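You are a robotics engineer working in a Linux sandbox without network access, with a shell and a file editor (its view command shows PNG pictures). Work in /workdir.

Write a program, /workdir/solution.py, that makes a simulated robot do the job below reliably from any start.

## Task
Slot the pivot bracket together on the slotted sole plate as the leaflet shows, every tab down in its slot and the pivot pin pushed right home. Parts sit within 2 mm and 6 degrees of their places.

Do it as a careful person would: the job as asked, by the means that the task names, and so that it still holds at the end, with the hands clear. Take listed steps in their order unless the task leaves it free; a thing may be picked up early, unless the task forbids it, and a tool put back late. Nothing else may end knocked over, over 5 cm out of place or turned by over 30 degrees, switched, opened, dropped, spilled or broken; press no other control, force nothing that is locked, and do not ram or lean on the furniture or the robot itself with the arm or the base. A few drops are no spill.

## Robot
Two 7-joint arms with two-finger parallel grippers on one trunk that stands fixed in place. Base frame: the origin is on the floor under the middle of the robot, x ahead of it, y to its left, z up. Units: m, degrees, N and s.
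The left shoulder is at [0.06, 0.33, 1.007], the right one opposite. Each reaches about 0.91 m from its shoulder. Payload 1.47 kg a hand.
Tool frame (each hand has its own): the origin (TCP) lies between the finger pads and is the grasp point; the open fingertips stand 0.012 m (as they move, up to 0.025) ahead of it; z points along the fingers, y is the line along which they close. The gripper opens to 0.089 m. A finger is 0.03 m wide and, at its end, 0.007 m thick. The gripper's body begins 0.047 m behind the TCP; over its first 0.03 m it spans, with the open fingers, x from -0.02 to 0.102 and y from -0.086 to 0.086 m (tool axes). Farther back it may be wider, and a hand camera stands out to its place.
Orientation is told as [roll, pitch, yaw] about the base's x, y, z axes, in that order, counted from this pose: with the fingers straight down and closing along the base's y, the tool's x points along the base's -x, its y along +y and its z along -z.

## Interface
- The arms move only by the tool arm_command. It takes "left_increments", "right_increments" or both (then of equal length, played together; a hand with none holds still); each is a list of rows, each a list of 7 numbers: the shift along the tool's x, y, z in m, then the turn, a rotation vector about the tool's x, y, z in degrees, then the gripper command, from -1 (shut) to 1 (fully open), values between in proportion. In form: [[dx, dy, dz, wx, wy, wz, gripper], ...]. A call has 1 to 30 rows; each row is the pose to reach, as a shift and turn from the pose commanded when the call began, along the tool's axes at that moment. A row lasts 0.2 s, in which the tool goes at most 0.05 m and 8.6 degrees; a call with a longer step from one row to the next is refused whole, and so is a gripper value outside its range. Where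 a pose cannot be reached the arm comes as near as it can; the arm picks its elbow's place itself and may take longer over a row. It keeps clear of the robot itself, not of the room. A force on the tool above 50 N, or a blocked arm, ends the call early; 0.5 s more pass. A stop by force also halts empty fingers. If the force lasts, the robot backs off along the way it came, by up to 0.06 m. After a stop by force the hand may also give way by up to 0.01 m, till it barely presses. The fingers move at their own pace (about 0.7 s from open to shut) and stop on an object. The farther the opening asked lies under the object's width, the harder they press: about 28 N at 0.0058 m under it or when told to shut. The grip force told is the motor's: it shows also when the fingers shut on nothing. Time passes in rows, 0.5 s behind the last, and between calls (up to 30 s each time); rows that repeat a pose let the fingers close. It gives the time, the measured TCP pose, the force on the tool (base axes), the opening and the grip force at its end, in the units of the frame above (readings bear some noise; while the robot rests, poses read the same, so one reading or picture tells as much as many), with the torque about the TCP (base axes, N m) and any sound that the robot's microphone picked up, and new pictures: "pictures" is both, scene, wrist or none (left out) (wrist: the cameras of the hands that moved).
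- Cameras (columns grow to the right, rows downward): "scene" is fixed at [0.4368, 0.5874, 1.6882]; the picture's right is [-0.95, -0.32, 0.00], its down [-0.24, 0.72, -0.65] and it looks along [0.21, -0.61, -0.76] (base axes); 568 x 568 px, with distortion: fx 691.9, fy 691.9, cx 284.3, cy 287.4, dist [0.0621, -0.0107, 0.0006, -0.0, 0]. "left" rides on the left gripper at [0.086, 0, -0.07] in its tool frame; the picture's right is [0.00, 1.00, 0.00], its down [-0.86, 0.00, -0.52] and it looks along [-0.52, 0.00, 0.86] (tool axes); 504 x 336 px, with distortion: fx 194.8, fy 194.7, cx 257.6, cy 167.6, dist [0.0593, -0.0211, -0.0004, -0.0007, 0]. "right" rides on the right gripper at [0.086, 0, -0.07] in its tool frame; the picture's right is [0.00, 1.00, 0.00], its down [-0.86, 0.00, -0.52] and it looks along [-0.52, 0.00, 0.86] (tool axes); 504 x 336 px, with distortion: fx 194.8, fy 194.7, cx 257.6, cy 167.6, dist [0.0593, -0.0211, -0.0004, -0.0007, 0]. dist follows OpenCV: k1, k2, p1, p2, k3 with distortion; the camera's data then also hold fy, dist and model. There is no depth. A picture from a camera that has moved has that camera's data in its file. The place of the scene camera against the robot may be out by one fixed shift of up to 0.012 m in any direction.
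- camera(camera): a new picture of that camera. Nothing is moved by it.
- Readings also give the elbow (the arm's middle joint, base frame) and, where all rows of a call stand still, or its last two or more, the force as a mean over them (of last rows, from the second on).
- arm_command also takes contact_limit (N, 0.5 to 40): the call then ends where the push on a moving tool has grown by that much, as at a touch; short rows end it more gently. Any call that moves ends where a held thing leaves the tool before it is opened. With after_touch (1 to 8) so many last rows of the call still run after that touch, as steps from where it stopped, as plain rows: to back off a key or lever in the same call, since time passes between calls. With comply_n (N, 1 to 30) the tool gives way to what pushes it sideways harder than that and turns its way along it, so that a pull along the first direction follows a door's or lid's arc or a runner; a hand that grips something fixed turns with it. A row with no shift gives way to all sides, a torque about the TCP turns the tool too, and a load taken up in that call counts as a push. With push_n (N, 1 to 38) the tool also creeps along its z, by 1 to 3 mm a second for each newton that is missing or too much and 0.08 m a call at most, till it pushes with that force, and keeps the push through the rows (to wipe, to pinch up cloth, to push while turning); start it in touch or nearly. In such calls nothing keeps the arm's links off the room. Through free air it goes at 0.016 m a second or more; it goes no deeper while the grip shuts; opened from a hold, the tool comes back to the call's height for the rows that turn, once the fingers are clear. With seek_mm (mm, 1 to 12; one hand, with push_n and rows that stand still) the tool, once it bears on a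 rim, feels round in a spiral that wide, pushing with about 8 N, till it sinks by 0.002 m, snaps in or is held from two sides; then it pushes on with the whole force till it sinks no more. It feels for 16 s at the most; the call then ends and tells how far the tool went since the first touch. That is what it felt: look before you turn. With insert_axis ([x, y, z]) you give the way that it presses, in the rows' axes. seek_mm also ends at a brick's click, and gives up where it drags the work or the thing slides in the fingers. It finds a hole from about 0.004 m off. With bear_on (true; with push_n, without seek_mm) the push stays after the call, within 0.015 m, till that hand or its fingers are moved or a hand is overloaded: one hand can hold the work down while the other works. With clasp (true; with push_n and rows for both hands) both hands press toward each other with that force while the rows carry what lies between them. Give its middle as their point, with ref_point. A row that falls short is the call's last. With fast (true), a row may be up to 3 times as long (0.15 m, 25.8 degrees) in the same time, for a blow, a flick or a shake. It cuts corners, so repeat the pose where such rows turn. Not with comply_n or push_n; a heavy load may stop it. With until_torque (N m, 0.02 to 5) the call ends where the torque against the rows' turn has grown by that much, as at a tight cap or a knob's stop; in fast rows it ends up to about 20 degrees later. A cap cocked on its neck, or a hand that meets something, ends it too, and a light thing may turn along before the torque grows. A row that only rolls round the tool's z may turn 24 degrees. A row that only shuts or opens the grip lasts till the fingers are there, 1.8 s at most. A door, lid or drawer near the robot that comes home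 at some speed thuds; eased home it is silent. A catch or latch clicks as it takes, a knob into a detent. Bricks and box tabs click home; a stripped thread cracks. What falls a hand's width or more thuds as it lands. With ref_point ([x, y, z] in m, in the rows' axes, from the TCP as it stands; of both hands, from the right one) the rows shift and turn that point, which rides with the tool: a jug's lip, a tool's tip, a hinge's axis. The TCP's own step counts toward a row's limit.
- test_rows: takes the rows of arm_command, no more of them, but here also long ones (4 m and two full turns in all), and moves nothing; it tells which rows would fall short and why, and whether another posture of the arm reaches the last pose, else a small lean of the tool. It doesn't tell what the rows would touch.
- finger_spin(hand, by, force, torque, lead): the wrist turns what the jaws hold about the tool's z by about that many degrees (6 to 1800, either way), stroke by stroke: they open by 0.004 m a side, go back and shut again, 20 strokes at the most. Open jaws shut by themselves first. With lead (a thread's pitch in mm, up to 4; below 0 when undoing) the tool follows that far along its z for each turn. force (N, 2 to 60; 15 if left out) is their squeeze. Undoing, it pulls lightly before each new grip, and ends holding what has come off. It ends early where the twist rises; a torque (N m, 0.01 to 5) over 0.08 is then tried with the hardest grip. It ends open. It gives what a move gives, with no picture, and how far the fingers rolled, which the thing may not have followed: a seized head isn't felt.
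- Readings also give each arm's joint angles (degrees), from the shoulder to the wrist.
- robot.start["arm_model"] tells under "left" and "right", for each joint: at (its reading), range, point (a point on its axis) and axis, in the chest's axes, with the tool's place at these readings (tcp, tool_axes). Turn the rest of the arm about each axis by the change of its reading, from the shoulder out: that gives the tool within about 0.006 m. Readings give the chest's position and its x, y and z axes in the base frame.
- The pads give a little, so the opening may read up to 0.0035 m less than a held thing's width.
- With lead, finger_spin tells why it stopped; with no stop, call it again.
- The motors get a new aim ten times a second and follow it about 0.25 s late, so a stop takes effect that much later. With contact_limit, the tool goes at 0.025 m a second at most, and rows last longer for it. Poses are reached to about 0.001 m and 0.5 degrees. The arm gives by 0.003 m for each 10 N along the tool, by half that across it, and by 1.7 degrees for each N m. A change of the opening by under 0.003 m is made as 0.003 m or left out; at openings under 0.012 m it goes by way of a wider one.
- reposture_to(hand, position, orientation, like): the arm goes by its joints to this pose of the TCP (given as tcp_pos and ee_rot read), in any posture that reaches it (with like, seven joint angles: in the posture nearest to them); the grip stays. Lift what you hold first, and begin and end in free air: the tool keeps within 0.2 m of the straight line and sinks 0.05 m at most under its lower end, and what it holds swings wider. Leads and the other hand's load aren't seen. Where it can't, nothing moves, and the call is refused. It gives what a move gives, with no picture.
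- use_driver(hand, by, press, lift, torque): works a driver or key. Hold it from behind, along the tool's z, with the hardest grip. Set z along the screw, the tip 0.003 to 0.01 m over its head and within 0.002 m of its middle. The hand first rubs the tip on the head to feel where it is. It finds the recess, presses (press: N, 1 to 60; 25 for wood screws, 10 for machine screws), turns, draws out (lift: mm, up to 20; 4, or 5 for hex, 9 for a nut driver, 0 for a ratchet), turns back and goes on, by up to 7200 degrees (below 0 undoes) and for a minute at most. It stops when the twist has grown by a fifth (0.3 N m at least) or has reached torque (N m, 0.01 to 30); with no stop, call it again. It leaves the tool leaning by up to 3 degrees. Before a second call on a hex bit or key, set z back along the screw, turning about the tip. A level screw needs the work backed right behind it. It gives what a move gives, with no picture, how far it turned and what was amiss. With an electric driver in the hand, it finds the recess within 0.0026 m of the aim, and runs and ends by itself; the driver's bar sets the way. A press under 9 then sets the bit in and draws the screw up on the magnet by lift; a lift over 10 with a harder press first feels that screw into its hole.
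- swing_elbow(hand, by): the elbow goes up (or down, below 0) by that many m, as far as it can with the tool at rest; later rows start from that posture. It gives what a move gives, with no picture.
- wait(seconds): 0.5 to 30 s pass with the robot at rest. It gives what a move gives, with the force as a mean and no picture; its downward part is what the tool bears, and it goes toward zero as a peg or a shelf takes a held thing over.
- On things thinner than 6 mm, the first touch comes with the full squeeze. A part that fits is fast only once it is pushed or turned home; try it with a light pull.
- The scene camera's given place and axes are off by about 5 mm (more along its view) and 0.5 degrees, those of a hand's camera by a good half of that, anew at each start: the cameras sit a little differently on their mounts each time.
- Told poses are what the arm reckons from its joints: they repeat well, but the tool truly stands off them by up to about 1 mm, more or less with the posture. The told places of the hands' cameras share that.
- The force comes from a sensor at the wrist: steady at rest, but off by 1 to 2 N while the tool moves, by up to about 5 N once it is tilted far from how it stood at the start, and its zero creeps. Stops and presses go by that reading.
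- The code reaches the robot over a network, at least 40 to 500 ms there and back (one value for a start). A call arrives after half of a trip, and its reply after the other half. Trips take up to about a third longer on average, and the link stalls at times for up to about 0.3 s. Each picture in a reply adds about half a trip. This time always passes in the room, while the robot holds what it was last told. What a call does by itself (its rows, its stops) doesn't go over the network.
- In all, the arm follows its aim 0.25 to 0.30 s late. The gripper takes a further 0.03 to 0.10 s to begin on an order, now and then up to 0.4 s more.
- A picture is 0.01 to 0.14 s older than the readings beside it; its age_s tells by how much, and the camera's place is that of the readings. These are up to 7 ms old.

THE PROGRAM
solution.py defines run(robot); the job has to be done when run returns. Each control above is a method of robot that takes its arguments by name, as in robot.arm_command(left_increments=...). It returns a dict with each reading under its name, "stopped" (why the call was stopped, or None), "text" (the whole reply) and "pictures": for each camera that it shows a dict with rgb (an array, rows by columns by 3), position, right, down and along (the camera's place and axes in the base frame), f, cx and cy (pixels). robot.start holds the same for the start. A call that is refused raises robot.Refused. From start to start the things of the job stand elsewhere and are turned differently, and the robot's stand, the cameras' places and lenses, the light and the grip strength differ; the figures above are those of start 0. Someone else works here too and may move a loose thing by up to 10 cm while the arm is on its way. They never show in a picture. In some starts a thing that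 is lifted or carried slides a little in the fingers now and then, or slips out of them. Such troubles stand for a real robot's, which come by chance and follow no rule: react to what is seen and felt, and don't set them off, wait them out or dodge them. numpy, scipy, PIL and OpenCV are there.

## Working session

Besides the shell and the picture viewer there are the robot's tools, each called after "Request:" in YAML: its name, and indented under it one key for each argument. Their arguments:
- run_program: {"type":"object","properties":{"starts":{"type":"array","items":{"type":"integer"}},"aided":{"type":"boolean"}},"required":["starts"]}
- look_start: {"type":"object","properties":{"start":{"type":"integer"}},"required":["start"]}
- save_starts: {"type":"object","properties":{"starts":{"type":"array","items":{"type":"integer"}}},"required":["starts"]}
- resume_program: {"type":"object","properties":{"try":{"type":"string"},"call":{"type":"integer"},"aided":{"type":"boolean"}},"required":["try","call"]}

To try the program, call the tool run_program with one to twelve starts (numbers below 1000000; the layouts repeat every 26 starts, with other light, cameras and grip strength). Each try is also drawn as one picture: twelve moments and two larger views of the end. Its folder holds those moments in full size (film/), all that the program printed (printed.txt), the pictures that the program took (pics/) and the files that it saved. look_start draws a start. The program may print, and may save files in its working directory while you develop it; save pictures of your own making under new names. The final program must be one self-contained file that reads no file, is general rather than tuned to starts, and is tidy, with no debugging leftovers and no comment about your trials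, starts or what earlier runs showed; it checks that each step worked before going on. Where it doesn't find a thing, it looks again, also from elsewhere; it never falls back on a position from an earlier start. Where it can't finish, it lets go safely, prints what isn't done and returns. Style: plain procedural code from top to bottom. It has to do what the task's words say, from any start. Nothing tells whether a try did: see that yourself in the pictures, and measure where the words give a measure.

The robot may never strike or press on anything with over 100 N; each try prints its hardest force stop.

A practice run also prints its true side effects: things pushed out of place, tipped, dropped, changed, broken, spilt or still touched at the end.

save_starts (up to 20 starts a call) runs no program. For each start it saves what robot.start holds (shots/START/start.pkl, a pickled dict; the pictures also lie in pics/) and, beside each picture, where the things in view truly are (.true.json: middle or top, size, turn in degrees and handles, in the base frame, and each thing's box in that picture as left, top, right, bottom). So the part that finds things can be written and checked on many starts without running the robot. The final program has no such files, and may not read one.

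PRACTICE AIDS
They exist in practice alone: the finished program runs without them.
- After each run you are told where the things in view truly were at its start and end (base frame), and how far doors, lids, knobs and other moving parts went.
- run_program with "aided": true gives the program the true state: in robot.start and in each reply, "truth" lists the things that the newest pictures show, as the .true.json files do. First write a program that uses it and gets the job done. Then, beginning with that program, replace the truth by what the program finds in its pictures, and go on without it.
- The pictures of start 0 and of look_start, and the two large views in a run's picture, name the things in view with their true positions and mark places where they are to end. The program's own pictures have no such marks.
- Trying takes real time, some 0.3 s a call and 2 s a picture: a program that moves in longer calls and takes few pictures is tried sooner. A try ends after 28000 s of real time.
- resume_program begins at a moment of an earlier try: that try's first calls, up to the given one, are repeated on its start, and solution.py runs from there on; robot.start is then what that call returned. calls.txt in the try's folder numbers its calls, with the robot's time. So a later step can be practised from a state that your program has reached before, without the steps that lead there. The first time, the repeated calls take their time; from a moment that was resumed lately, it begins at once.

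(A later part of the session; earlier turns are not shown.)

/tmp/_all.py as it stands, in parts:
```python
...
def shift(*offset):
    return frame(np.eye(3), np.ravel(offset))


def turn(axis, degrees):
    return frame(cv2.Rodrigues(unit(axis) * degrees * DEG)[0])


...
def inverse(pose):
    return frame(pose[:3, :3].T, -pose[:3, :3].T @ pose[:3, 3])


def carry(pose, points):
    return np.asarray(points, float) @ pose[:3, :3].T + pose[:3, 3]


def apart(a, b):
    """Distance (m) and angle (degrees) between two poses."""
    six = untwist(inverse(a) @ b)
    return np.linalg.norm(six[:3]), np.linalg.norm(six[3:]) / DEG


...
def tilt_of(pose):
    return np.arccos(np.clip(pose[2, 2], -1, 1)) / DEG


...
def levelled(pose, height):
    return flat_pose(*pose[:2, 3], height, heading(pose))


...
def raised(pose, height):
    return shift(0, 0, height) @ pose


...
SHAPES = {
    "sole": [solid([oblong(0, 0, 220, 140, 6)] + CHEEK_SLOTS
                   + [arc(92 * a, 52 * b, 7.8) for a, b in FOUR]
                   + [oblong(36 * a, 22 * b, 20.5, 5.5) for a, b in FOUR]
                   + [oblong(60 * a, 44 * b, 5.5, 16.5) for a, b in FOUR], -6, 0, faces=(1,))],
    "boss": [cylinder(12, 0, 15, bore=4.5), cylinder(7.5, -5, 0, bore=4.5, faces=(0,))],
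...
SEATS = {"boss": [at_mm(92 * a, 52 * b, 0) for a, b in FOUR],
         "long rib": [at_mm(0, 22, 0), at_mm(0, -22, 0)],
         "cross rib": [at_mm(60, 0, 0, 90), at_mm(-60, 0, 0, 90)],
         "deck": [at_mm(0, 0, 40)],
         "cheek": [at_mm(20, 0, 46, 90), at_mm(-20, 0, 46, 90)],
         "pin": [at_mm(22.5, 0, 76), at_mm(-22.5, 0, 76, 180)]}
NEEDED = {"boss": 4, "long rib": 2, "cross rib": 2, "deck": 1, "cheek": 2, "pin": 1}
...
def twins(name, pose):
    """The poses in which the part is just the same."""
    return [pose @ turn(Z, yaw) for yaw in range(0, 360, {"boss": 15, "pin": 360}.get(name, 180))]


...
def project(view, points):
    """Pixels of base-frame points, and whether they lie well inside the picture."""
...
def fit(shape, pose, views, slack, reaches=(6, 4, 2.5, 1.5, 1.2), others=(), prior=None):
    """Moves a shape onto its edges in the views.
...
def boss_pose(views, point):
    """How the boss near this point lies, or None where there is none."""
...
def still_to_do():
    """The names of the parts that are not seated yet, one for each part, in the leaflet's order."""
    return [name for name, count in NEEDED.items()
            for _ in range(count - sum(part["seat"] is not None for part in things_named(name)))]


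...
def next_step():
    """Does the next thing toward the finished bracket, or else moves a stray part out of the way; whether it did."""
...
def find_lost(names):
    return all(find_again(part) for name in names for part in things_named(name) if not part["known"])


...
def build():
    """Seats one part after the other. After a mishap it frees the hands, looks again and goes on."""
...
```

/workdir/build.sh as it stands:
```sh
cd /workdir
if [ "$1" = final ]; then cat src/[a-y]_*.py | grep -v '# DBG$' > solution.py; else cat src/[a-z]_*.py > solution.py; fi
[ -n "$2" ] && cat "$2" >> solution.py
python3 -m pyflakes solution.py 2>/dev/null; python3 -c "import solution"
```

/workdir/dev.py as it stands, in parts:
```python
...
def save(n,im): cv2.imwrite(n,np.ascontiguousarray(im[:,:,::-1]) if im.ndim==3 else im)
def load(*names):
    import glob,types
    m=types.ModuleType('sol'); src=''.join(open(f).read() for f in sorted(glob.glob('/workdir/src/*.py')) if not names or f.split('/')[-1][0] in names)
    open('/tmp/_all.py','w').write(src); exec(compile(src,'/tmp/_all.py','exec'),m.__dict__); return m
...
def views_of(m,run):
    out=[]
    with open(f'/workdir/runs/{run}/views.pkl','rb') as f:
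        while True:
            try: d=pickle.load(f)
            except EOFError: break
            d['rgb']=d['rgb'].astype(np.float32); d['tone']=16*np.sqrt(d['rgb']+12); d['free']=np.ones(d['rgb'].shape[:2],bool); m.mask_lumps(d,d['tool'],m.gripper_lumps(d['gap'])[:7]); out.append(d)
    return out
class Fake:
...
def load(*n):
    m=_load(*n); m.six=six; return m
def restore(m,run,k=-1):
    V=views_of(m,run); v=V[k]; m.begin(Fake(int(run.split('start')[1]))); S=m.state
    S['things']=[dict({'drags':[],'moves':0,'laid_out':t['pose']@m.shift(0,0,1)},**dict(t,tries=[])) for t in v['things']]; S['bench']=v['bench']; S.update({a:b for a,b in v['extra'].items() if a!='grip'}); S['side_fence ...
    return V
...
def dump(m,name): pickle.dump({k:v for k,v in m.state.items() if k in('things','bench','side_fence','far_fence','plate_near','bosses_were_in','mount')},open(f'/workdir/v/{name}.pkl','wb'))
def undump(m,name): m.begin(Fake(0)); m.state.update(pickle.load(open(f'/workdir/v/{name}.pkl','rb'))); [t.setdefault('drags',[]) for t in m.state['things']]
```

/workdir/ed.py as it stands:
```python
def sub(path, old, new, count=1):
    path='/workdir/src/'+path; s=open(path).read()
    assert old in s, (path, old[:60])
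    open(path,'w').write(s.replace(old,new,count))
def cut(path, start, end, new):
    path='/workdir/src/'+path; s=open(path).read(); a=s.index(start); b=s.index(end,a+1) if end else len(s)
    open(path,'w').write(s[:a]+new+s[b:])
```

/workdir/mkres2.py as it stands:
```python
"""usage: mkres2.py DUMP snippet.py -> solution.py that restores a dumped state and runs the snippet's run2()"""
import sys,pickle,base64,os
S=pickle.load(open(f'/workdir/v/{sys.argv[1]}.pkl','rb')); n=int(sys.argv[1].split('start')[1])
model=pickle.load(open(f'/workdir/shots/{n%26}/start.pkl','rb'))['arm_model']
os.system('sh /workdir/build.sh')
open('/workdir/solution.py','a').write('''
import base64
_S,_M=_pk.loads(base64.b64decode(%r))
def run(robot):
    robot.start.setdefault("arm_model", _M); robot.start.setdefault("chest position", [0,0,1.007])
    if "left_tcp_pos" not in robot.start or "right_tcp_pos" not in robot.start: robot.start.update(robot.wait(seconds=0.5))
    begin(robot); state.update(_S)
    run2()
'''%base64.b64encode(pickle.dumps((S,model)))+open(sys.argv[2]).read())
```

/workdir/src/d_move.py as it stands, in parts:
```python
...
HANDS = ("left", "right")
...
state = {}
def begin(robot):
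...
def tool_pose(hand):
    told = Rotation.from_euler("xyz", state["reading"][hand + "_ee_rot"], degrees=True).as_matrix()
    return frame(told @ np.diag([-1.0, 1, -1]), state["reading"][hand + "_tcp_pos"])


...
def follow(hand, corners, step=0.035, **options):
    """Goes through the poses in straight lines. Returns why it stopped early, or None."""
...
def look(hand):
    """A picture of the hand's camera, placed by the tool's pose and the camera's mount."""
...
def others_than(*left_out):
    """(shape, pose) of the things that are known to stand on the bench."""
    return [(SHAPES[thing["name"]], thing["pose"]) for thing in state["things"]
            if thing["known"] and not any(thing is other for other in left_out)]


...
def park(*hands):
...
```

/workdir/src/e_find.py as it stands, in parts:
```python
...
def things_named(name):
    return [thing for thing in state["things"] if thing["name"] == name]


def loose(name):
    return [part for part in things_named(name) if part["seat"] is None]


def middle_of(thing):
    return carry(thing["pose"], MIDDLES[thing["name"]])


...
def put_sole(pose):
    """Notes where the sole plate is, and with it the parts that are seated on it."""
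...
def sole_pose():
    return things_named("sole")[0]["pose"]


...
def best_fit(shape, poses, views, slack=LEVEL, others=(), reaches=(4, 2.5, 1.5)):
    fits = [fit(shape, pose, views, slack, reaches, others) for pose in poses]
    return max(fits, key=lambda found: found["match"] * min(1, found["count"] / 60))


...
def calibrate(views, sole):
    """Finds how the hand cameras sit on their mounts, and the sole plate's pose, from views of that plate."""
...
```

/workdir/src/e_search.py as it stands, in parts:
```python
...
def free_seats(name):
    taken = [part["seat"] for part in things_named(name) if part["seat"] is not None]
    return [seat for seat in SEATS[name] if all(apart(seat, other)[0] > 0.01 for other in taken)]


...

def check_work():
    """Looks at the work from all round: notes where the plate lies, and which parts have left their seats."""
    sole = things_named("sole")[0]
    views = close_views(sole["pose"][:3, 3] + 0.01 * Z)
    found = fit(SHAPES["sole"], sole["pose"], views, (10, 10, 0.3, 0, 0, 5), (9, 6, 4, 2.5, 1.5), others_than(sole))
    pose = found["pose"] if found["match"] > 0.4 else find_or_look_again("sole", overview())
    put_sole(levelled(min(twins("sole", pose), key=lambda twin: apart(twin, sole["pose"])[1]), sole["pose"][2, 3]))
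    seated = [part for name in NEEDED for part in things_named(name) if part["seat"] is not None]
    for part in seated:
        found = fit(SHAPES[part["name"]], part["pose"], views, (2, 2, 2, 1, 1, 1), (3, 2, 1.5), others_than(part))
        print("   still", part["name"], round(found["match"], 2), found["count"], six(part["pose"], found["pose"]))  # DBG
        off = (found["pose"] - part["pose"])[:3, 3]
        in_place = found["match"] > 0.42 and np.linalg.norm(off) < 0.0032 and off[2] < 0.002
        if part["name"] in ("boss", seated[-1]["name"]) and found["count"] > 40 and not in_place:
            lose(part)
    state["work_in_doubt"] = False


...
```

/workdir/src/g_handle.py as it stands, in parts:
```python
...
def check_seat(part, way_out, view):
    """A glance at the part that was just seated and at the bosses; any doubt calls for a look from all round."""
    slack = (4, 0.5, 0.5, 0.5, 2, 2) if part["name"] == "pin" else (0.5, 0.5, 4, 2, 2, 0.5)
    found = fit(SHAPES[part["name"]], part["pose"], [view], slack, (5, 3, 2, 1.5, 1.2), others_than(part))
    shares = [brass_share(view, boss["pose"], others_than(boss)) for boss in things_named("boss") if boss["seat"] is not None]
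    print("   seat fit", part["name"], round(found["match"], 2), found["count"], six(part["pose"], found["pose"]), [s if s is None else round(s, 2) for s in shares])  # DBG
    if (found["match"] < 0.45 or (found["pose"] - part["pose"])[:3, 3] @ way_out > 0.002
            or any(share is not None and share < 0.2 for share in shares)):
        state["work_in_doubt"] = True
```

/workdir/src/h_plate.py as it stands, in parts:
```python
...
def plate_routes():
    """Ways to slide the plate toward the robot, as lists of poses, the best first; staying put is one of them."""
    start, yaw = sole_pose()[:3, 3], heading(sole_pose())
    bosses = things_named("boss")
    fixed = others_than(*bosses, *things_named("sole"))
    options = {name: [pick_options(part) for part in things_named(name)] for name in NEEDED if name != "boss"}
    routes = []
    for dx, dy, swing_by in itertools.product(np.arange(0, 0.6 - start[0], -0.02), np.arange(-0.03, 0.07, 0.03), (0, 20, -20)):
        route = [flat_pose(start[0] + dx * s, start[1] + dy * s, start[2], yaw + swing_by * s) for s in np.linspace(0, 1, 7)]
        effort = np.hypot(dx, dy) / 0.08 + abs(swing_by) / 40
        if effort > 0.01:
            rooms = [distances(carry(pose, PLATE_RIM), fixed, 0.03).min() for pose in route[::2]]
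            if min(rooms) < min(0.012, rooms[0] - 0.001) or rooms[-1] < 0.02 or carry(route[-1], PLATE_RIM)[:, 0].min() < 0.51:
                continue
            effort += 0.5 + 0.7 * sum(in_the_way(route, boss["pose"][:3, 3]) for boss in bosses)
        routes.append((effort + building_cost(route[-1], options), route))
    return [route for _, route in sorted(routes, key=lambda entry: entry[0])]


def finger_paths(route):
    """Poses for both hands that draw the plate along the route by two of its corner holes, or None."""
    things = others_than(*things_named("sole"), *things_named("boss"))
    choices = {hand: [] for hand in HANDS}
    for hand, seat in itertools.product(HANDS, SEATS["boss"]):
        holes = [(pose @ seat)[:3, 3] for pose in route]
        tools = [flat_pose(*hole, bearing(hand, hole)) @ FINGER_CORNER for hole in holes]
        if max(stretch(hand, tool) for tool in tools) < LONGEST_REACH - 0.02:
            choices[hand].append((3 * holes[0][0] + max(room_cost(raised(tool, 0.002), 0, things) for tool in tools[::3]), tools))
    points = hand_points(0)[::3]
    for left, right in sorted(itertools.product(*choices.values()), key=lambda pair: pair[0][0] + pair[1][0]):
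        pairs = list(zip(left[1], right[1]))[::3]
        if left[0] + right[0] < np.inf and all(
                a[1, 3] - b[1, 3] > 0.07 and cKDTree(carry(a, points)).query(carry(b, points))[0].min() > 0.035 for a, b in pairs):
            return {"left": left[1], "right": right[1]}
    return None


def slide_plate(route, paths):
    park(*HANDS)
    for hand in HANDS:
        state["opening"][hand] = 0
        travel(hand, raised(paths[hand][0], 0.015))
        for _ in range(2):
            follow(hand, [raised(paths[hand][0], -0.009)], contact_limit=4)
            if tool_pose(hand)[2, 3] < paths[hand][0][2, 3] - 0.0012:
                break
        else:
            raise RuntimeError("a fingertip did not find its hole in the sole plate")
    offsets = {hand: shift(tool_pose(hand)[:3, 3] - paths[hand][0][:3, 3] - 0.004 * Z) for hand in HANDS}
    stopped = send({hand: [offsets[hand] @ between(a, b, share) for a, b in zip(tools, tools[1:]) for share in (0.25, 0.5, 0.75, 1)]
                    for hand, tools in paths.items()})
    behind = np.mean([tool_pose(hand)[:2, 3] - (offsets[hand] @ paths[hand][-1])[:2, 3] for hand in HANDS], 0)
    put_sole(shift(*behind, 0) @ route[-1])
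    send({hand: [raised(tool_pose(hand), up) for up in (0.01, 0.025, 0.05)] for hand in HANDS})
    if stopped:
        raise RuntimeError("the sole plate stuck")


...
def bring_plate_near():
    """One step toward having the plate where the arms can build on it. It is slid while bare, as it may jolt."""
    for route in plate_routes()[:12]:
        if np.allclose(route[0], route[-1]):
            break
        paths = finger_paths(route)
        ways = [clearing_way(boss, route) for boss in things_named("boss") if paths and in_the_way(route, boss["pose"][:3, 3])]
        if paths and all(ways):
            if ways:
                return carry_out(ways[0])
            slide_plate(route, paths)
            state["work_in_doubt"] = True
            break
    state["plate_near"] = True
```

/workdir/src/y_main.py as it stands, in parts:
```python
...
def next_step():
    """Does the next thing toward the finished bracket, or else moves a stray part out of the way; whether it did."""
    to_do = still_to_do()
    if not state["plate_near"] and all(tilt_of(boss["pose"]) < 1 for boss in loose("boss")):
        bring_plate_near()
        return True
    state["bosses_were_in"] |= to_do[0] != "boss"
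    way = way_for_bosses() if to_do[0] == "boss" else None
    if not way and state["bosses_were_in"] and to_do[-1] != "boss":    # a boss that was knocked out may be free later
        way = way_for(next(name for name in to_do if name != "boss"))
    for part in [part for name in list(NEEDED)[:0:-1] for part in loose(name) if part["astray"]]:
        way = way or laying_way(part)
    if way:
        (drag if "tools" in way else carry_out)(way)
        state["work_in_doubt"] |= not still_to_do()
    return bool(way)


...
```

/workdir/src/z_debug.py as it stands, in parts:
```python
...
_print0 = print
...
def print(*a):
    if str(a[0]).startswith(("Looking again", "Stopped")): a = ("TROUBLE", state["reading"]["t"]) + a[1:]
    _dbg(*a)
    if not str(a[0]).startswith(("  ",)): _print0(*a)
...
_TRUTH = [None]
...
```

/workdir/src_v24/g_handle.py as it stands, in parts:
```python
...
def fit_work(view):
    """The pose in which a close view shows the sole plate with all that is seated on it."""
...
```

```bash
cd /workdir && export OMP_NUM_THREADS=1 && grep -E "still|refused" runs/071_start367/log.txt | cut -c1-150; cat > q.py <<'E'
from dev import *
m=load(*'abcdefghy'); V=restore(m,'071_start367')
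print([t for t in V[-1]['truth'] if 'boss' in t['name']][:2])
b=m.things_named('boss')[0]['pose']
T=[]
for v in V:
    u=m.project(v,m.carry(b,[0,0,.008]))[0]
    T.append(cv2.resize(cv2.getRectSubPix(v['rgb'].astype(np.uint8),(56,56),tuple(map(float,u))),None,fx=3.5,fy=3.5,interpolation=cv2.INTER_CUBIC))
T+=[T[0]*0]*(-len(T)%7)
save('v/a.png',np.vstack([np.hstack(T[k:k+7]) for k in range(0,len(T),7)]))
E
python3 q.py
```

```text
   still boss 0.57 456 [ 0.09  0.39  0.39 -1.04  0.34 -0.  ]
   still boss 0.79 333 [-0.82 -0.11 -1.75 -0.53  0.3   0.  ]
   still boss 0.85 334 [-0.86  0.63 -1.22  0.52  0.04  0.  ]
   still boss 0.81 337 [-0.51 -0.14 -1.    0.13  1.05  0.  ]
   still long rib 0.82 309 [-0.22  0.77 -0.54  0.12  0.01  0.03]
   still long rib 0.81 356 [-0.27 -0.5  -0.28 -0.03 -0.38  0.01]
   still cross rib 0.81 445 [-0.1   0.07 -0.45 -0.14  0.    0.06]
   still cross rib 0.79 431 [ 0.02  0.   -0.7   0.33 -0.04 -0.18]
   still deck 0.77 1155 [-0.68 -0.24 -0.52 -1.37 -0.09 -0.22]
   still cheek 0.78 612 [-0.27  0.88 -0.29 -1.06 -0.28 -0.26]
   still cheek 0.79 652 [-0.33  0.8  -0.43 -0.74  0.58 -0.18]
   still pin 0.62 505 [-0.76 -0.25 -0.8   0.    0.26 -0.36]
[{'name': 'threaded weld boss', 'centre': [0.69, -0.116, 0.754], 'size': [0.024, 0.024, 0.02], 'yaw': 89.0, 'tilt': 25, 'foot_top_z': [0.74, 0.768]}, {'name': 'threaded weld boss', 'centre': [0.695, 0.068, 0.751], 'size': [0.024, 0.024, 0.02], 'yaw': -92.0, 'tilt': 0, 'foot_top_z': [0.741, 0.761]}]
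```

View /workdir/v/a.png

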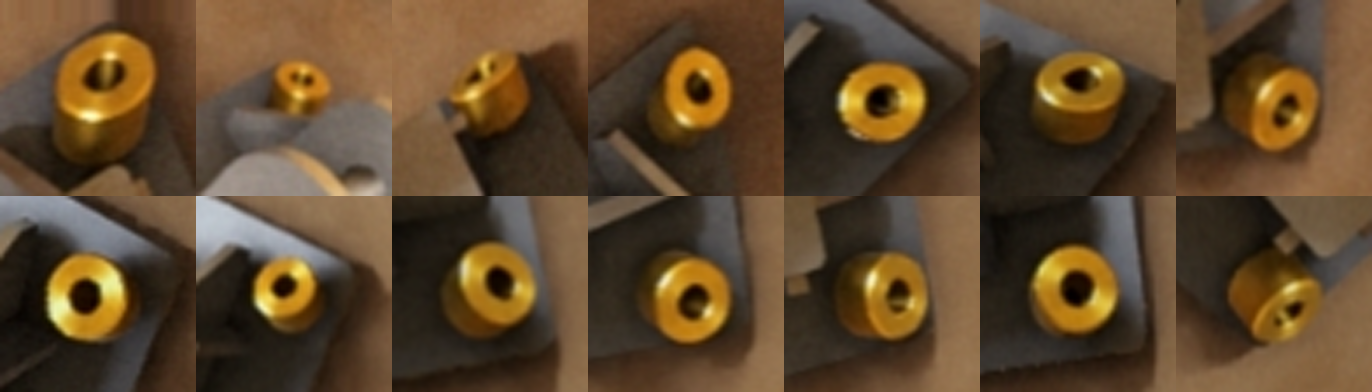

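```bash
cd /workdir && export OMP_NUM_THREADS=1 && cat > q.py <<'E'
from dev import *
import time
m=load(*'abcdefghy'); V=restore(m,'071_start367')
def lean(part,views):
    up=m.shift(0,0,.005)
    starts=[part['pose']]+[m.raised(part['pose'],.002)@up@m.turn(m.Z,a)@m.turn(m.Y,18)@m.inverse(up) for a in range(0,360,60)]
    F=[m.fit(m.SHAPES['boss'],s,views,(3,3,3,10,10,0),(3,2,1.5,1.2),m.others_than(part)) for s in starts]
    return [(round(float(f['match']),2),round(m.tilt_of(f['pose']))) for f in F]
for b in m.things_named('boss'):
    t=time.time(); print(lean(b,V[:6]),round(time.time()-t,1))
b=m.things_named('boss')[0]
print(lean(b,V[6:]))
for v in V: print(lean(b,[v]))
b['known']=False; b['seat']=None
p=m.boss_pose(V[6:],m.middle_of(b)); print(m.tilt_of(p),m.carry(p,[0,0,.005]).round(4).tolist())
E
python3 q.py; cat > cont.py <<'E'
def run2():
    for h in HANDS:
        look(h); _print0(h, tool_pose(h)[:3,3], [(t["centre"], t["tilt"]) for t in _TRUTH[0] if "boss" in t["name"]])
E
python3 mkres2.py 068_start367 cont.py
```

```text
[(0.71, 13), (0.52, 17), (0.78, 24), (0.77, 24), (0.57, 18), (0.49, 25), (0.54, 20)] 0.6
[(0.8, 2), (0.76, 3), (0.74, 6), (0.78, 4), (0.71, 9), (0.63, 15), (0.78, 3)] 0.6
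[(0.85, 2), (0.84, 2), (0.85, 1), (0.85, 2), (0.85, 4), (0.55, 18), (0.7, 8)] 0.6
[(0.81, 3), (0.67, 12), (0.77, 5), (0.8, 3), (0.78, 3), (0.77, 4), (0.77, 5)] 0.6
[(0.77, 18), (0.62, 15), (0.83, 23), (0.84, 24), (0.52, 18), (0.47, 19), (0.48, 29)]
[(0.77, 16), (0.55, 22), (0.8, 21), (0.91, 23), (0.52, 18), (0.51, 21), (0.52, 22)]
[(0.67, 5), (0.67, 18), (0.89, 24), (0.89, 24), (0.74, 19), (0.64, 18), (0.66, 18)]
[(0.7, 4), (0.59, 14), (0.82, 21), (0.83, 20), (0.59, 23), (0.59, 25), (0.63, 13)]
[(0.86, 19), (0.58, 24), (0.88, 23), (0.88, 23), (0.59, 17), (0.43, 24), (0.5, 18)]
[(0.81, 11), (0.77, 13), (0.77, 16), (0.82, 16), (0.65, 17), (0.59, 15), (0.63, 24)]
[(0.63, 6), (0.53, 20), (0.93, 23), (0.93, 23), (0.7, 16), (0.48, 15), (0.62, 15)]
[(0.89, 22), (0.6, 23), (0.92, 23), (0.94, 23), (0.52, 18), (0.52, 16), (0.47, 17)]
[(0.76, 14), (0.68, 12), (0.74, 18), (0.84, 23), (0.72, 11), (0.53, 18), (0.51, 24)]
[(0.83, 16), (0.72, 10), (0.88, 26), (0.88, 25), (0.79, 14), (0.53, 18), (0.58, 29)]
[(0.75, 14), (0.55, 14), (0.94, 23), (0.94, 23), (0.65, 15), (0.48, 26), (0.58, 34)]
[(0.75, 14), (0.55, 22), (0.85, 21), (0.84, 21), (0.65, 15), (0.49, 18), (0.48, 25)]
[(0.63, 4), (0.57, 18), (0.93, 23), (0.94, 23), (0.57, 18), (0.46, 22), (0.45, 20)]
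[(0.75, 11), (0.7, 15), (0.68, 15), (0.66, 14), (0.56, 18), (0.49, 24), (0.52, 22)]
[(0.72, 4), (0.54, 20), (0.88, 22), (0.88, 22), (0.53, 23), (0.63, 21), (0.57, 16)]
  boss seen [(0.6, 660), (0.64, 663), (0.56, 718), (0.47, 816), (0.6, 661), (0.64, 660), (0.55, 747), (0.54, 936)] [ 0.69 -0.12  0.75] 27 0.8 653
26.66952646739732 [0.6891, -0.1157, 0.7527]
```

Request:
resume_program:
  try: "068_start367"
  call: 247
  aided: true

```text
start 367: the program ran to its end; ended at 413 s after 2 calls; force stops 0; side effects: none; picture: runs/072_start367/film.png
truly, at the start (base frame, m): slotted sole plate middle [0.717, -0.051, 0.743], turned -91.0 degrees; long rib middle [0.71, 0.195, 0.771], turned -90.0 degrees; sloped cross rib middle [0.61, 0.195, 0.769], turned -90.0 degrees; round-topped cheek plate middle [0.765, -0.247, 0.799], turned -90.0 degrees; long rib middle [0.76, 0.195, 0.771], turned -90.0 degrees; sloped cross rib middle [0.66, 0.195, 0.769], turned -90.0 degrees; round-topped cheek plate middle [0.765, -0.333, 0.799], turned -90.0 degrees; narrow deck plate middle [0.67, -0.29, 0.765], turned -90.0 degrees; threaded weld boss middle [0.571, -0.2, 0.75], turned 84.0 degrees; threaded weld boss middle [0.821, 0.052, 0.75], turned -135.0 degrees; threaded weld boss middle [0.569, 0.056, 0.75], turned 58.0 degrees; threaded weld boss middle [0.576, -0.032, 0.75], turned 118.0 degrees; pivot pin middle [0.584, -0.29, 0.764], turned 0.0 degrees; blue stop pin middle [0.587, 0.404, 0.768], turned -90.0 degrees; blue stop pin middle [0.643, 0.404, 0.768], turned -90.0 degrees; blue stop pin middle [0.587, 0.46, 0.768], turned -90.0 degrees
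truly, at the end (base frame, m): slotted sole plate middle [0.641, -0.023, 0.743], turned -91.0 degrees; long rib middle [0.71, 0.195, 0.771], turned -90.0 degrees; sloped cross rib middle [0.61, 0.195, 0.769], turned -90.0 degrees; long rib middle [0.76, 0.195, 0.771], turned -90.0 degrees; sloped cross rib middle [0.66, 0.195, 0.769], turned -90.0 degrees; narrow deck plate middle [0.67, -0.29, 0.765], turned -90.0 degrees; threaded weld boss middle [0.69, -0.116, 0.754], turned 89.0 degrees; threaded weld boss middle [0.695, 0.069, 0.751], turned -92.0 degrees; threaded weld boss middle [0.591, 0.07, 0.751], turned 58.0 degrees; threaded weld boss middle [0.587, -0.114, 0.751], turned 132.0 degrees; pivot pin middle [0.584, -0.29, 0.764], turned 0.0 degrees; bracket leaflet middle [0.961, -0.081, 0.873], turned -89.0 degrees; blue stop pin middle [0.643, 0.404, 0.768], turned -90.0 degrees; short frame tube middle [0.76, 0.401, 0.752], turned 0.0 degrees; blue stop pin middle [0.587, 0.404, 0.768], turned -90.0 degrees; blue stop pin middle [0.643, 0.46, 0.768], turned -90.0 degrees
left [0.6875 0.0659 0.8255] [([0.69, -0.116, 0.754], 26), ([0.695, 0.069, 0.751], 0), ([0.591, 0.07, 0.751], 0), ([0.587, -0.114, 0.751], 0)]
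right [ 0.4399 -0.2996  0.9904] [([0.69, -0.116, 0.754], 26), ([0.695, 0.069, 0.751], 0), ([0.591, 0.07, 0.751], 0), ([0.587, -0.114, 0.751], 0)]
```

```bash
cd /workdir && export OMP_NUM_THREADS=1 && cat > q.py <<'E'
from dev import *
import sys,glob
m=load(*'abcdefghy')
def lean(part,views):
    up=m.shift(0,0,.005)
    starts=[m.raised(part['pose'],.002)@up@m.turn(m.Z,a)@m.turn(m.Y,20)@m.inverse(up) for a in range(0,360,60)]
    o=m.others_than(part)
    f0=m.fit(m.SHAPES['boss'],part['pose'],views,(2,2,2,1,1,1),(3,2,1.5,1.2),o)
    f=m.best_fit(m.SHAPES['boss'],starts,views,(3,3,3,10,10,0),o,(3,2,1.5,1.2))
    return f0['match'],f0['count'],f['match'],m.tilt_of(f['pose'])
R=[]
for run in sorted(glob.glob('runs/*/views.pkl'))[int(sys.argv[1])::2][-22:]:
    run=run.split('/')[1]
    try: V=views_of(m,run); m.begin(Fake(0))
    except Exception as e: continue
    last=[]
    for k,v in enumerate(V):
        T=[dict(t,known=t.get('known',True)) for t in v['things']]; m.state['things']=T
        now=[i for i,t in enumerate(T) if t['name']=='boss' and t['seat'] is not None]
        for i in now:
            if i not in last and k: R.append((1,run,k,*lean(T[i],[v])))
        last=now
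    if len(V)>6 and not any(v['held'] for v in V[-6:]):
        for i in now: R.append((6,run,i,*lean(T[i],V[-6:])))
pickle.dump(R,open(f'v/lean{sys.argv[1]}.pkl','wb'))
E
(python3 q.py 0 & python3 q.py 1; wait); python3 - <<'E'
import pickle,numpy as np
R=pickle.load(open('/workdir/v/lean0.pkl','rb'))+pickle.load(open('/workdir/v/lean1.pkl','rb'))
for n in (1,6):
    r=[x for x in R if x[0]==n]; a=np.array([x[3:] for x in r]); print(n,len(r),'tilt pct',np.percentile(a[:,3],[50,90,99]).round(1),'gain',np.percentile(a[:,2]-a[:,0],[50,90,99]).round(2))
    for x in r:
        if x[6]>11 and x[5]>x[3]: print('  ',x[1],x[2],np.round(x[3:],2))
E
```

```text
1 98 tilt pct [ 6.7 12.6 19.9] gain [-0.05  0.02  0.11]
   035_start16 34 [ 0.82 83.    0.83 14.82]
   037_start117 34 [ 0.75 92.    0.78 18.32]
   041_start151 30 [ 0.81 96.    0.83 11.55]
   059_start242 32 [ 0.74 91.    0.76 14.36]
   059_start242 41 [ 0.86 86.    0.87 12.49]
   041_start136 26 [ 0.78 67.    0.8  11.63]
   041_start145 62 [ 0.7  82.    0.73 14.61]
6 117 tilt pct [ 4.   8.9 20. ] gain [-0.01  0.    0.03]
   071_start367 13 [  0.61 512.     0.86  23.63]
```

```bash
cd /workdir && export OMP_NUM_THREADS=1 && cat > q.py <<'E'
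from ed import *
sub('e_search.py','''def check_work():''','''def is_cocked(part, views):
    """Whether the part is a boss that these views show caught aslant in its hole."""
    if part["name"] != "boss":
        return False
    middle, others = shift(0, 0, 0.005), others_than(part)
    starts = [raised(part["pose"], 0.002) @ middle @ turn(Z, yaw) @ turn(Y, 20) @ inverse(middle) for yaw in range(0, 360, 60)]
    upright = fit(SHAPES["boss"], part["pose"], views, (2, 2, 2, 1, 1, 1), (3, 2, 1.5, 1.2), others)
    aslant = best_fit(SHAPES["boss"], starts, views, (3, 3, 3, 10, 10, 0), others, (3, 2, 1.5, 1.2))
    print("   cocked?", round(upright["match"], 2), round(aslant["match"], 2), round(tilt_of(aslant["pose"])))  # DBG
    return tilt_of(aslant["pose"]) > 12 and aslant["match"] > upright["match"] + 0.05


def check_work():''')
sub('e_search.py','''    put_sole(levelled(min(twins("sole", pose), key=lambda twin: apart(twin, sole["pose"])[1]), sole["pose"][2, 3]))
''','''    pose = min(twins("sole", pose), key=lambda twin: apart(twin, sole["pose"])[1])
    state["plate_near"] &= bool(np.less(apart(pose, sole["pose"]), (0.015, 10)).all())
    put_sole(levelled(pose, sole["pose"][2, 3]))
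''')
sub('e_search.py','''and off[2] < 0.002
''','''and off[2] < 0.002 and not is_cocked(part, views)
''')
sub('g_handle.py','''            or any(share is not None and share < 0.2 for share in shares)):''','''            or any(share is not None and share < 0.2 for share in shares) or is_cocked(part, [view])):''')
sub('h_plate.py','''    bosses = things_named("boss")
    fixed = others_than(*bosses, *things_named("sole"))''','''    fixed = others_than(*things_named("boss"), *things_named("sole"))''')
sub('h_plate.py','''for boss in bosses)''','''for boss in loose("boss"))''')
sub('h_plate.py','''by two of its corner holes''','''by two empty corner holes''')
sub('h_plate.py','''itertools.product(HANDS, SEATS["boss"])''','''itertools.product(HANDS, free_seats("boss"))''')
sub('h_plate.py','''for boss in things_named("boss") if paths and''','''for boss in loose("boss") if paths and''')
sub('h_plate.py','''    for route in plate_routes()[:12]:''','''    for route in plate_routes()[:12] if not state["bosses_were_in"] else ():''')
sub('h_plate.py','''It is slid while bare, as it may jolt.''','''It may jolt, so it is slid before the ribs go in.''')
sub('h_plate.py','''        for _ in range(2):
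            follow(hand, [raised(paths''','''        if hand == HANDS[0] and apart(levelled(fit_work([look(hand)]), route[0][2, 3]), route[0])[0] > 0.005:
            raise RuntimeError("the sole plate has been moved")
        for _ in range(2):
            follow(hand, [raised(paths''')
from dev import *
m=load(*'abcdefghy'); undump(m,'068_start367')
for t in m.state['things']:
    if t['name'] in m.NEEDED and t['name']!='boss': t.update(seat=None,pose=t['laid_out'])
dump(m,'068b_start367')
E
python3 q.py; cat > cont.py <<'E'
def run2():
    check_work()
    for _ in range(5):
        find_lost(NEEDED)
        if still_to_do()[0] != "boss": break
        next_step()
    check_work(); _print0(still_to_do())
E
python3 mkres2.py 068b_start367 cont.py
```

```text
(no output)
```

Request:
resume_program:
  try: "068_start367"
  call: 247

```text
start 367: the program ran to its end; ended at 612 s after 104 calls; force stops 0; side effects: none; picture: runs/073_start367/film.png
truly, at the start (base frame, m): slotted sole plate middle [0.717, -0.051, 0.743], turned -91.0 degrees; long rib middle [0.71, 0.195, 0.771], turned -90.0 degrees; sloped cross rib middle [0.61, 0.195, 0.769], turned -90.0 degrees; round-topped cheek plate middle [0.765, -0.247, 0.799], turned -90.0 degrees; long rib middle [0.76, 0.195, 0.771], turned -90.0 degrees; sloped cross rib middle [0.66, 0.195, 0.769], turned -90.0 degrees; round-topped cheek plate middle [0.765, -0.333, 0.799], turned -90.0 degrees; narrow deck plate middle [0.67, -0.29, 0.765], turned -90.0 degrees; threaded weld boss middle [0.571, -0.2, 0.75], turned 84.0 degrees; threaded weld boss middle [0.821, 0.052, 0.75], turned -135.0 degrees; threaded weld boss middle [0.569, 0.056, 0.75], turned 58.0 degrees; threaded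 weld boss middle [0.576, -0.032, 0.75], turned 118.0 degrees; pivot pin middle [0.584, -0.29, 0.764], turned 0.0 degrees; blue stop pin middle [0.587, 0.404, 0.768], turned -90.0 degrees; blue stop pin middle [0.643, 0.404, 0.768], turned -90.0 degrees; blue stop pin middle [0.587, 0.46, 0.768], turned -90.0 degrees
truly, at the end (base frame, m): slotted sole plate middle [0.641, -0.023, 0.743], turned -91.0 degrees; long rib middle [0.71, 0.195, 0.771], turned -90.0 degrees; sloped cross rib middle [0.61, 0.195, 0.769], turned -90.0 degrees; round-topped cheek plate middle [0.765, -0.247, 0.799], turned -90.0 degrees; long rib middle [0.76, 0.195, 0.771], turned -90.0 degrees; sloped cross rib middle [0.66, 0.195, 0.769], turned -90.0 degrees; round-topped cheek plate middle [0.765, -0.333, 0.799], turned -90.0 degrees; narrow deck plate middle [0.67, -0.29, 0.765], turned -90.0 degrees; threaded weld boss middle [0.691, -0.116, 0.751], turned 48.0 degrees; threaded weld boss middle [0.695, 0.069, 0.751], turned -92.0 degrees; threaded weld boss middle [0.591, 0.07, 0.751], turned 58.0 degrees; threaded weld boss middle [0.587, -0.114, 0.751], turned 132.0 degrees; pivot pin middle [0.584, -0.29, 0.764], turned 0.0 degrees; blue stop pin middle [0.587, 0.404, 0.768], turned -90.0 degrees; blue stop pin middle [0.643, 0.404, 0.768], turned -90.0 degrees; blue stop pin middle [0.643, 0.46, 0.768], turned -90.0 degrees
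['long rib', 'long rib', 'cross rib', 'cross rib', 'deck', 'cheek', 'cheek', 'pin']
```

```bash
cd /workdir && grep -E "==|cocked|boss seen|TROUBLE|   in |part fit" runs/073_start367/log.txt | cut -c1-170; cat runs/073_start367/printed.txt; sh build.sh
```

```text
   cocked? 0.5 0.69 23
   cocked? 0.77 0.73 3
   cocked? 0.8 0.8 3
   cocked? 0.77 0.77 3
  boss seen [(0.63, 493), (0.63, 483), (0.56, 572), (0.56, 623), (0.63, 491), (0.64, 487), (0.56, 580), (0.54, 700)] [ 0.687 -0.116  0.75 ] 26 0.78 491
   == boss right [ 0.687 -0.116  0.748] lean 0 w 0.024 cost 1.4 to [ 0.61  -0.183  0.745]
   part fit boss 0.8 84 [-1.01  0.8   0.25  0.   -0.   -0.83]
   == boss right [ 0.61  -0.183  0.745] lean 0 w 0.024 cost 0.7 to [ 0.692 -0.116  0.746]
   part fit boss 0.89 76 [-0.21 -0.85 -0.31  0.   -0.    0.  ]
   in boss right 0 [ 0.12 -0.15  1.1   0.1  -0.3   0.15]
   cocked? 0.93 0.82 3
   cocked? 0.78 0.7 8
   cocked? 0.77 0.74 3
   cocked? 0.79 0.79 2
   cocked? 0.79 0.79 3
['long rib', 'long rib', 'cross rib', 'cross rib', 'deck', 'cheek', 'cheek', 'pin']
```

Request:
run_program:
  starts: [364]

```text
start 364: the program ran to its end; ended at 1254 s after 711 calls; force stops 0; side effects: none; picture: runs/074_start364/film.png
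truly, at the start (base frame, m): slotted sole plate middle [0.733, -0.075, 0.743], turned -100.0 degrees; long rib middle [0.71, 0.195, 0.771], turned -90.0 degrees; sloped cross rib middle [0.61, 0.195, 0.769], turned -90.0 degrees; round-topped cheek plate middle [0.765, -0.247, 0.799], turned -90.0 degrees; long rib middle [0.76, 0.195, 0.771], turned -90.0 degrees; sloped cross rib middle [0.66, 0.195, 0.769], turned -90.0 degrees; round-topped cheek plate middle [0.765, -0.333, 0.799], turned -90.0 degrees; narrow deck plate middle [0.67, -0.29, 0.765], turned -90.0 degrees; threaded weld boss middle [0.586, 0.064, 0.75], turned 154.0 degrees; threaded weld boss middle [0.612, -0.049, 0.75], turned 84.0 degrees; threaded weld boss middle [0.555, -0.119, 0.75], turned -117.0 degrees; threaded weld boss middle [0.557, -0.165, 0.75], turned 4.0 degrees; pivot pin middle [0.584, -0.29, 0.764], turned 0.0 degrees; blue stop pin middle [0.587, 0.404, 0.768], turned -90.0 degrees; blue stop pin middle [0.643, 0.404, 0.768], turned -90.0 degrees; blue stop pin middle [0.587, 0.46, 0.768], turned -90.0 degrees
truly, at the end (base frame, m): slotted sole plate middle [0.677, -0.018, 0.743], turned -100.0 degrees; long rib middle [0.699, -0.022, 0.766], turned -100.0 degrees; sloped cross rib middle [0.666, -0.077, 0.764], turned -10.0 degrees; round-topped cheek plate middle [0.68, 0.002, 0.795], turned 170.0 degrees; long rib middle [0.655, -0.014, 0.766], turned -100.0 degrees; sloped cross rib middle [0.687, 0.041, 0.763], turned -10.0 degrees; round-topped cheek plate middle [0.673, -0.037, 0.795], turned -10.0 degrees; narrow deck plate middle [0.677, -0.018, 0.789], turned -100.0 degrees; threaded weld boss middle [0.744, 0.064, 0.751], turned 171.0 degrees; threaded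 weld boss middle [0.642, 0.082, 0.751], turned 58.0 degrees; threaded weld boss middle [0.609, -0.1, 0.751], turned -127.0 degrees; threaded weld boss middle [0.711, -0.118, 0.751], turned 6.0 degrees; pivot pin middle [0.677, -0.018, 0.821], turned -10.0 degrees; blue stop pin middle [0.587, 0.404, 0.768], turned -90.0 degrees; blue stop pin middle [0.587, 0.46, 0.768], turned -90.0 degrees; blue stop pin middle [0.643, 0.404, 0.768], turned -90.0 degrees
TROUBLE 682.8 a part slipped out of the fingers
The bracket is together.
```

```bash
cd /workdir && grep -E "==|TROUBLE|sole fit|refused" runs/074_start364/log.txt | cut -c1-130 | head -14; grep -n -A14 "look #17" runs/074_start364/log.txt | cut -c1-175; sed -n 60,90p runs/074_start364/calls.txt | tr '\n' ';'; python3 - <<'E'
import cv2,numpy as np
im=cv2.imread('/workdir/runs/068_start364/film.png')
T=[cv2.resize(im[200*(k//4)+70:200*(k//4)+170,60+320*(k%4)+30:60+320*(k%4)+140],None,fx=3,fy=3,interpolation=cv2.INTER_CUBIC) for k in range(8)]
cv2.imwrite('/workdir/v/a.png',np.vstack([np.hstack(T[:4]),np.hstack(T[4:])]))
E
```

```text
   == boss right [ 0.612 -0.049  0.745] lean 0 w 0.024 cost 0.2 to [ 0.57  -0.015  0.745]
   sole fit 0.72 485 [ 0.76 -0.24 -0.08  0.09  0.03 -0.14]
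   == boss right [ 0.556 -0.119  0.745] lean 5 w 0.024 cost 0.5 to [ 0.609 -0.1    0.746]
   sole fit 0.68 268 [-0.69  0.65 -0.27  0.03 -0.05  0.04]
   == boss left [ 0.57  -0.015  0.745] lean 5 w 0.024 cost 0.7 to [0.641 0.081 0.746]
   sole fit 0.67 274 [ 1.24 -0.18 -0.59  0.06  0.01 -0.09]
   == boss right [ 0.557 -0.165  0.745] lean 5 w 0.024 cost 1.0 to [ 0.711 -0.117  0.746]
   sole fit 0.63 308 [-0.83 -0.01 -0.38  0.02  0.06  0.24]
   == boss left [0.586 0.065 0.745] lean 10 w 0.024 cost 1.2 to [0.743 0.063 0.746]
   sole fit 0.77 355 [ 1.08 -0.67  0.41  0.12 -0.05 -0.27]
   sole fit 0.68 478 [ 0.17 -0.08  1.62  0.02 -0.1  -0.06]
   == long rib left [0.76  0.195 0.751] lean 10 w 0.005 cost 2.6 to [ 0.655 -0.014  0.746]
   sole fit 0.66 467 [-0.32  0.32 -0.3   0.01 -0.04  0.01]
   == long rib left [0.71  0.195 0.751] lean 20 w 0.005 cost 2.9 to [ 0.698 -0.022  0.746]
67:      look #17 left
68-   sole fit 0.72 485 [ 0.76 -0.24 -0.08  0.09  0.03 -0.14]
69-       156.1 l n1 [0.693 0.027 0.765] e[0.2 0.5 2.9] a0.3 F[0.2, -0.7, 0.0] T[0.08, -0.01, 0.08] w0.0 q7 0 el0.22 s0.496 q6 -11 pred -10 0.22 {'contact_limit': 4} stopped i
70-         >> stopped in row 1 (left hand) the force on the tool changed by as much as was asked; the commanded pose now lies on the row's line, as far along as the tool got
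71-       161.1 r n14 [ 0.662 -0.158  0.789] e[-1.  -0.4 -0.6] a0.1 F[0.1, 0.5, 0.0] T[-0.04, 0.01, -0.06] w0.0 q7 -3 el-0.27 s0.417 q6 -18 pred -18 -0.27  
72-       163.2 r n1 [ 0.662 -0.158  0.765] e[ 0.4 -0.1  3.3] a0.1 F[0.1, 0.5, -0.4] T[-0.04, -0.04, -0.06] w0.0 q7 -3 el-0.27 s0.422 q6 -20 pred -20 -0.27 {'contact_limit': 4
73-         >> stopped in row 1 (right hand) the force on the tool changed by as much as was asked; the commanded pose now lies on the row's line, as far along as the tool got
74-       168.9 l n24 [0.634 0.087 0.764] e[ 3.1 -3.   5.9] a1.2 F[3.7, -3.6, 4.6] T[-0.03, -0.02, 0.09] w0.0 q7 0 el0.25 s0.419 q6 -22 pred -21 0.24  
75-       168.9 r n24 [ 0.603 -0.098  0.765] e[ 3.4 -2.9  5.7] a0.9 F[2.3, -3.3, 6.6] T[-0.02, -0.08, -0.04] w0.0 q7 -4 el-0.25 s0.387 q6 -25 pred -25 -0.25  
76-       170.8 l n3 [0.637 0.084 0.82 ] e[-2.1  2.7 -5.3] a1.0 F[0.2, -0.4, -0.4] T[0.04, -0.01, 0.03] w0.0 q7 0 el0.26 s0.410 q6 -15 pred -16 0.25  
77-       170.8 r n3 [ 0.606 -0.101  0.82 ] e[-3.6  3.  -5.8] a0.8 F[0.1, 0.1, -0.5] T[0.01, -0.02, -0.03] w0.0 q7 -4 el-0.26 s0.377 q6 -19 pred -19 -0.26  
78-       172.7 r n4 [ 0.603 -0.098  0.95 ] e[0.1 0.2 0.3] a0.1 F[0.0, 0.4, -0.3] T[-0.03, -0.04, -0.05] w0.0 q7 -2 el-0.29 s0.382 q6 2 pred 2 -0.30  
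79-       181.1 l n22 [0.652 0.013 0.879] e[ 0.7  0.2 -0.1] a0.3 F[0.1, -0.5, 0.1] T[0.08, 0.03, 0.02] w88.8 q7 -103 el0.30 s0.521 q6 36 pred 32 0.24  
80-      look #18 left
81-       186.9 l n21 [0.625 0.012 0.871] e[-0.4  0.4  0.1] a0.1 F[0.1, -0.5, -0.2] T[0.08, 0.02, 0.04] w88.8 q7 5 el0.26 s0.497 q6 29 pred 29 0.24  
60 134.8 s arm_command;61 136.0 s arm_command;62 137.1 s arm_command;63 138.3 s arm_command;64 139.4 s arm_command;65 140.9 s arm_command;66 142.7 s arm_command;67 145.3 s arm_command;68 148.1 s reposture_to;69 153.3 s arm_command;70 153.7 s camera;71 156.1 s arm_command;72 161.1 s arm_command;73 163.2 s arm_command;74 168.9 s arm_command;75 170.8 s arm_command;76 172.7 s arm_command;77 175.1 s reposture_to;78 181.1 s arm_command;79 181.5 s camera;80 186.9 s arm_command;81 187.3 s camera;82 190.1 s arm_command;83 190.5 s camera;84 194.3 s arm_command;85 194.7 s camera;86 196.5 s arm_command;87 198.7 s reposture_to;88 203.0 s arm_command;89 203.4 s camera;90 207.0 s arm_command;
```

View /workdir/v/a.png

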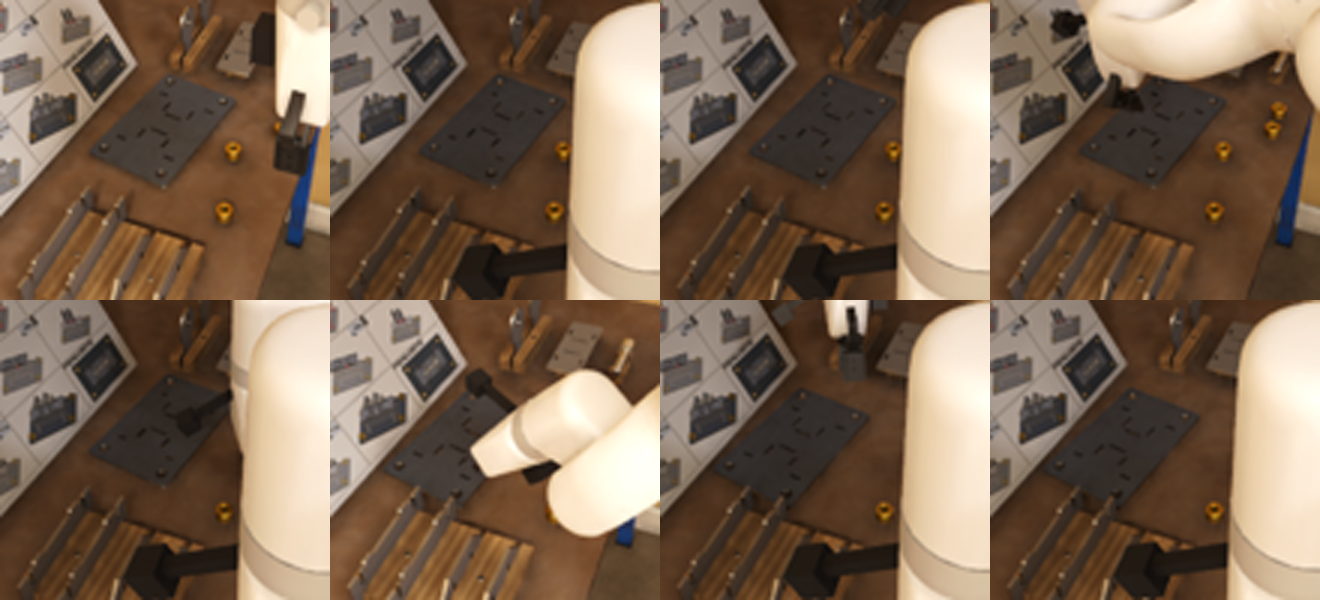

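```bash
cd /workdir && export OMP_NUM_THREADS=1 && cat > q.py <<'E'
from dev import *
m=load(*'abcdefghy'); V=restore(m,'074_start364',17); S=m.state
P=m.calibrate(V[:16],m.sole_pose()); print(S['plate_near'])
dump(m,'068_start364')
E
python3 q.py; cat > cont.py <<'E'
def run2():
    build(); park(*HANDS); _print0(still_to_do())
E
python3 mkres2.py 068_start364 cont.py
```

```text
False
```

Request:
resume_program:
  try: "068_start364"
  call: 69

```text
start 364: the program ran to its end; ended at 508 s after 191 calls; force stops 0; side effects: none; picture: runs/075_start364/film.png
truly, at the start (base frame, m): slotted sole plate middle [0.733, -0.075, 0.743], turned -100.0 degrees; long rib middle [0.71, 0.195, 0.771], turned -90.0 degrees; sloped cross rib middle [0.61, 0.195, 0.769], turned -90.0 degrees; round-topped cheek plate middle [0.765, -0.247, 0.799], turned -90.0 degrees; long rib middle [0.76, 0.195, 0.771], turned -90.0 degrees; sloped cross rib middle [0.66, 0.195, 0.769], turned -90.0 degrees; round-topped cheek plate middle [0.765, -0.333, 0.799], turned -90.0 degrees; narrow deck plate middle [0.67, -0.29, 0.765], turned -90.0 degrees; threaded weld boss middle [0.586, 0.064, 0.75], turned 154.0 degrees; threaded weld boss middle [0.612, -0.049, 0.75], turned 84.0 degrees; threaded weld boss middle [0.555, -0.119, 0.75], turned -117.0 degrees; threaded weld boss middle [0.557, -0.165, 0.75], turned 4.0 degrees; pivot pin middle [0.584, -0.29, 0.764], turned 0.0 degrees; blue stop pin middle [0.587, 0.404, 0.768], turned -90.0 degrees; blue stop pin middle [0.643, 0.404, 0.768], turned -90.0 degrees; blue stop pin middle [0.587, 0.46, 0.768], turned -90.0 degrees
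truly, at the end (base frame, m): slotted sole plate middle [0.762, -0.023, 0.743], turned -100.0 degrees; long rib middle [0.71, 0.195, 0.771], turned -90.0 degrees; sloped cross rib middle [0.61, 0.195, 0.769], turned -90.0 degrees; round-topped cheek plate middle [0.765, -0.247, 0.799], turned -90.0 degrees; long rib middle [0.76, 0.195, 0.771], turned -90.0 degrees; sloped cross rib middle [0.66, 0.195, 0.769], turned -90.0 degrees; round-topped cheek plate middle [0.765, -0.333, 0.799], turned -90.0 degrees; narrow deck plate middle [0.67, -0.29, 0.765], turned -90.0 degrees; threaded weld boss middle [0.727, 0.076, 0.751], turned 141.0 degrees; threaded weld boss middle [0.797, -0.123, 0.751], turned 122.0 degrees; threaded weld boss middle [0.695, -0.105, 0.751], turned -111.0 degrees; threaded weld boss middle [0.549, -0.184, 0.75], turned -29.0 degrees; pivot pin middle [0.584, -0.29, 0.764], turned 0.0 degrees; short frame tube middle [0.76, 0.401, 0.752], turned 0.0 degrees
TROUBLE 164.4 the sole plate is not where it was
['boss', 'long rib', 'long rib', 'cross rib', 'cross rib', 'deck', 'cheek', 'cheek', 'pin']
```

```bash
cd /workdir && grep -E "==|TROUBLE|sole fit|refused" runs/075_start364/log.txt | cut -c1-130 | head -12
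```

```text
   sole fit 0.04 485 [-0.07  0.84  0.12 -0.   -0.   -0.39]
TROUBLE 164.4 the sole plate is not where it was
   == boss right [ 0.557 -0.165  0.745] lean 0 w 0.024 cost 0.1 to [ 0.55  -0.184  0.745]
   == boss right [ 0.55  -0.184  0.745] lean 0 w 0.024 cost 0.0 to [ 0.55  -0.184  0.745]
   == boss right [ 0.556 -0.119  0.745] lean 5 w 0.024 cost 0.7 to [ 0.695 -0.105  0.746]
   sole fit 0.67 271 [-0.46  0.52 -0.14  0.01 -0.03  0.19]
   == boss left [0.586 0.065 0.745] lean 10 w 0.024 cost 0.8 to [0.727 0.076 0.746]
   sole fit 0.7 295 [ 1.45 -0.55 -0.44  0.13  0.05 -0.17]
   == boss right [ 0.57  -0.015  0.745] lean 20 w 0.024 cost 1.9 to [ 0.797 -0.122  0.746]
   sole fit 0.62 324 [-0.73 -0.06 -0.53  0.01  0.11 -0.  ]
```

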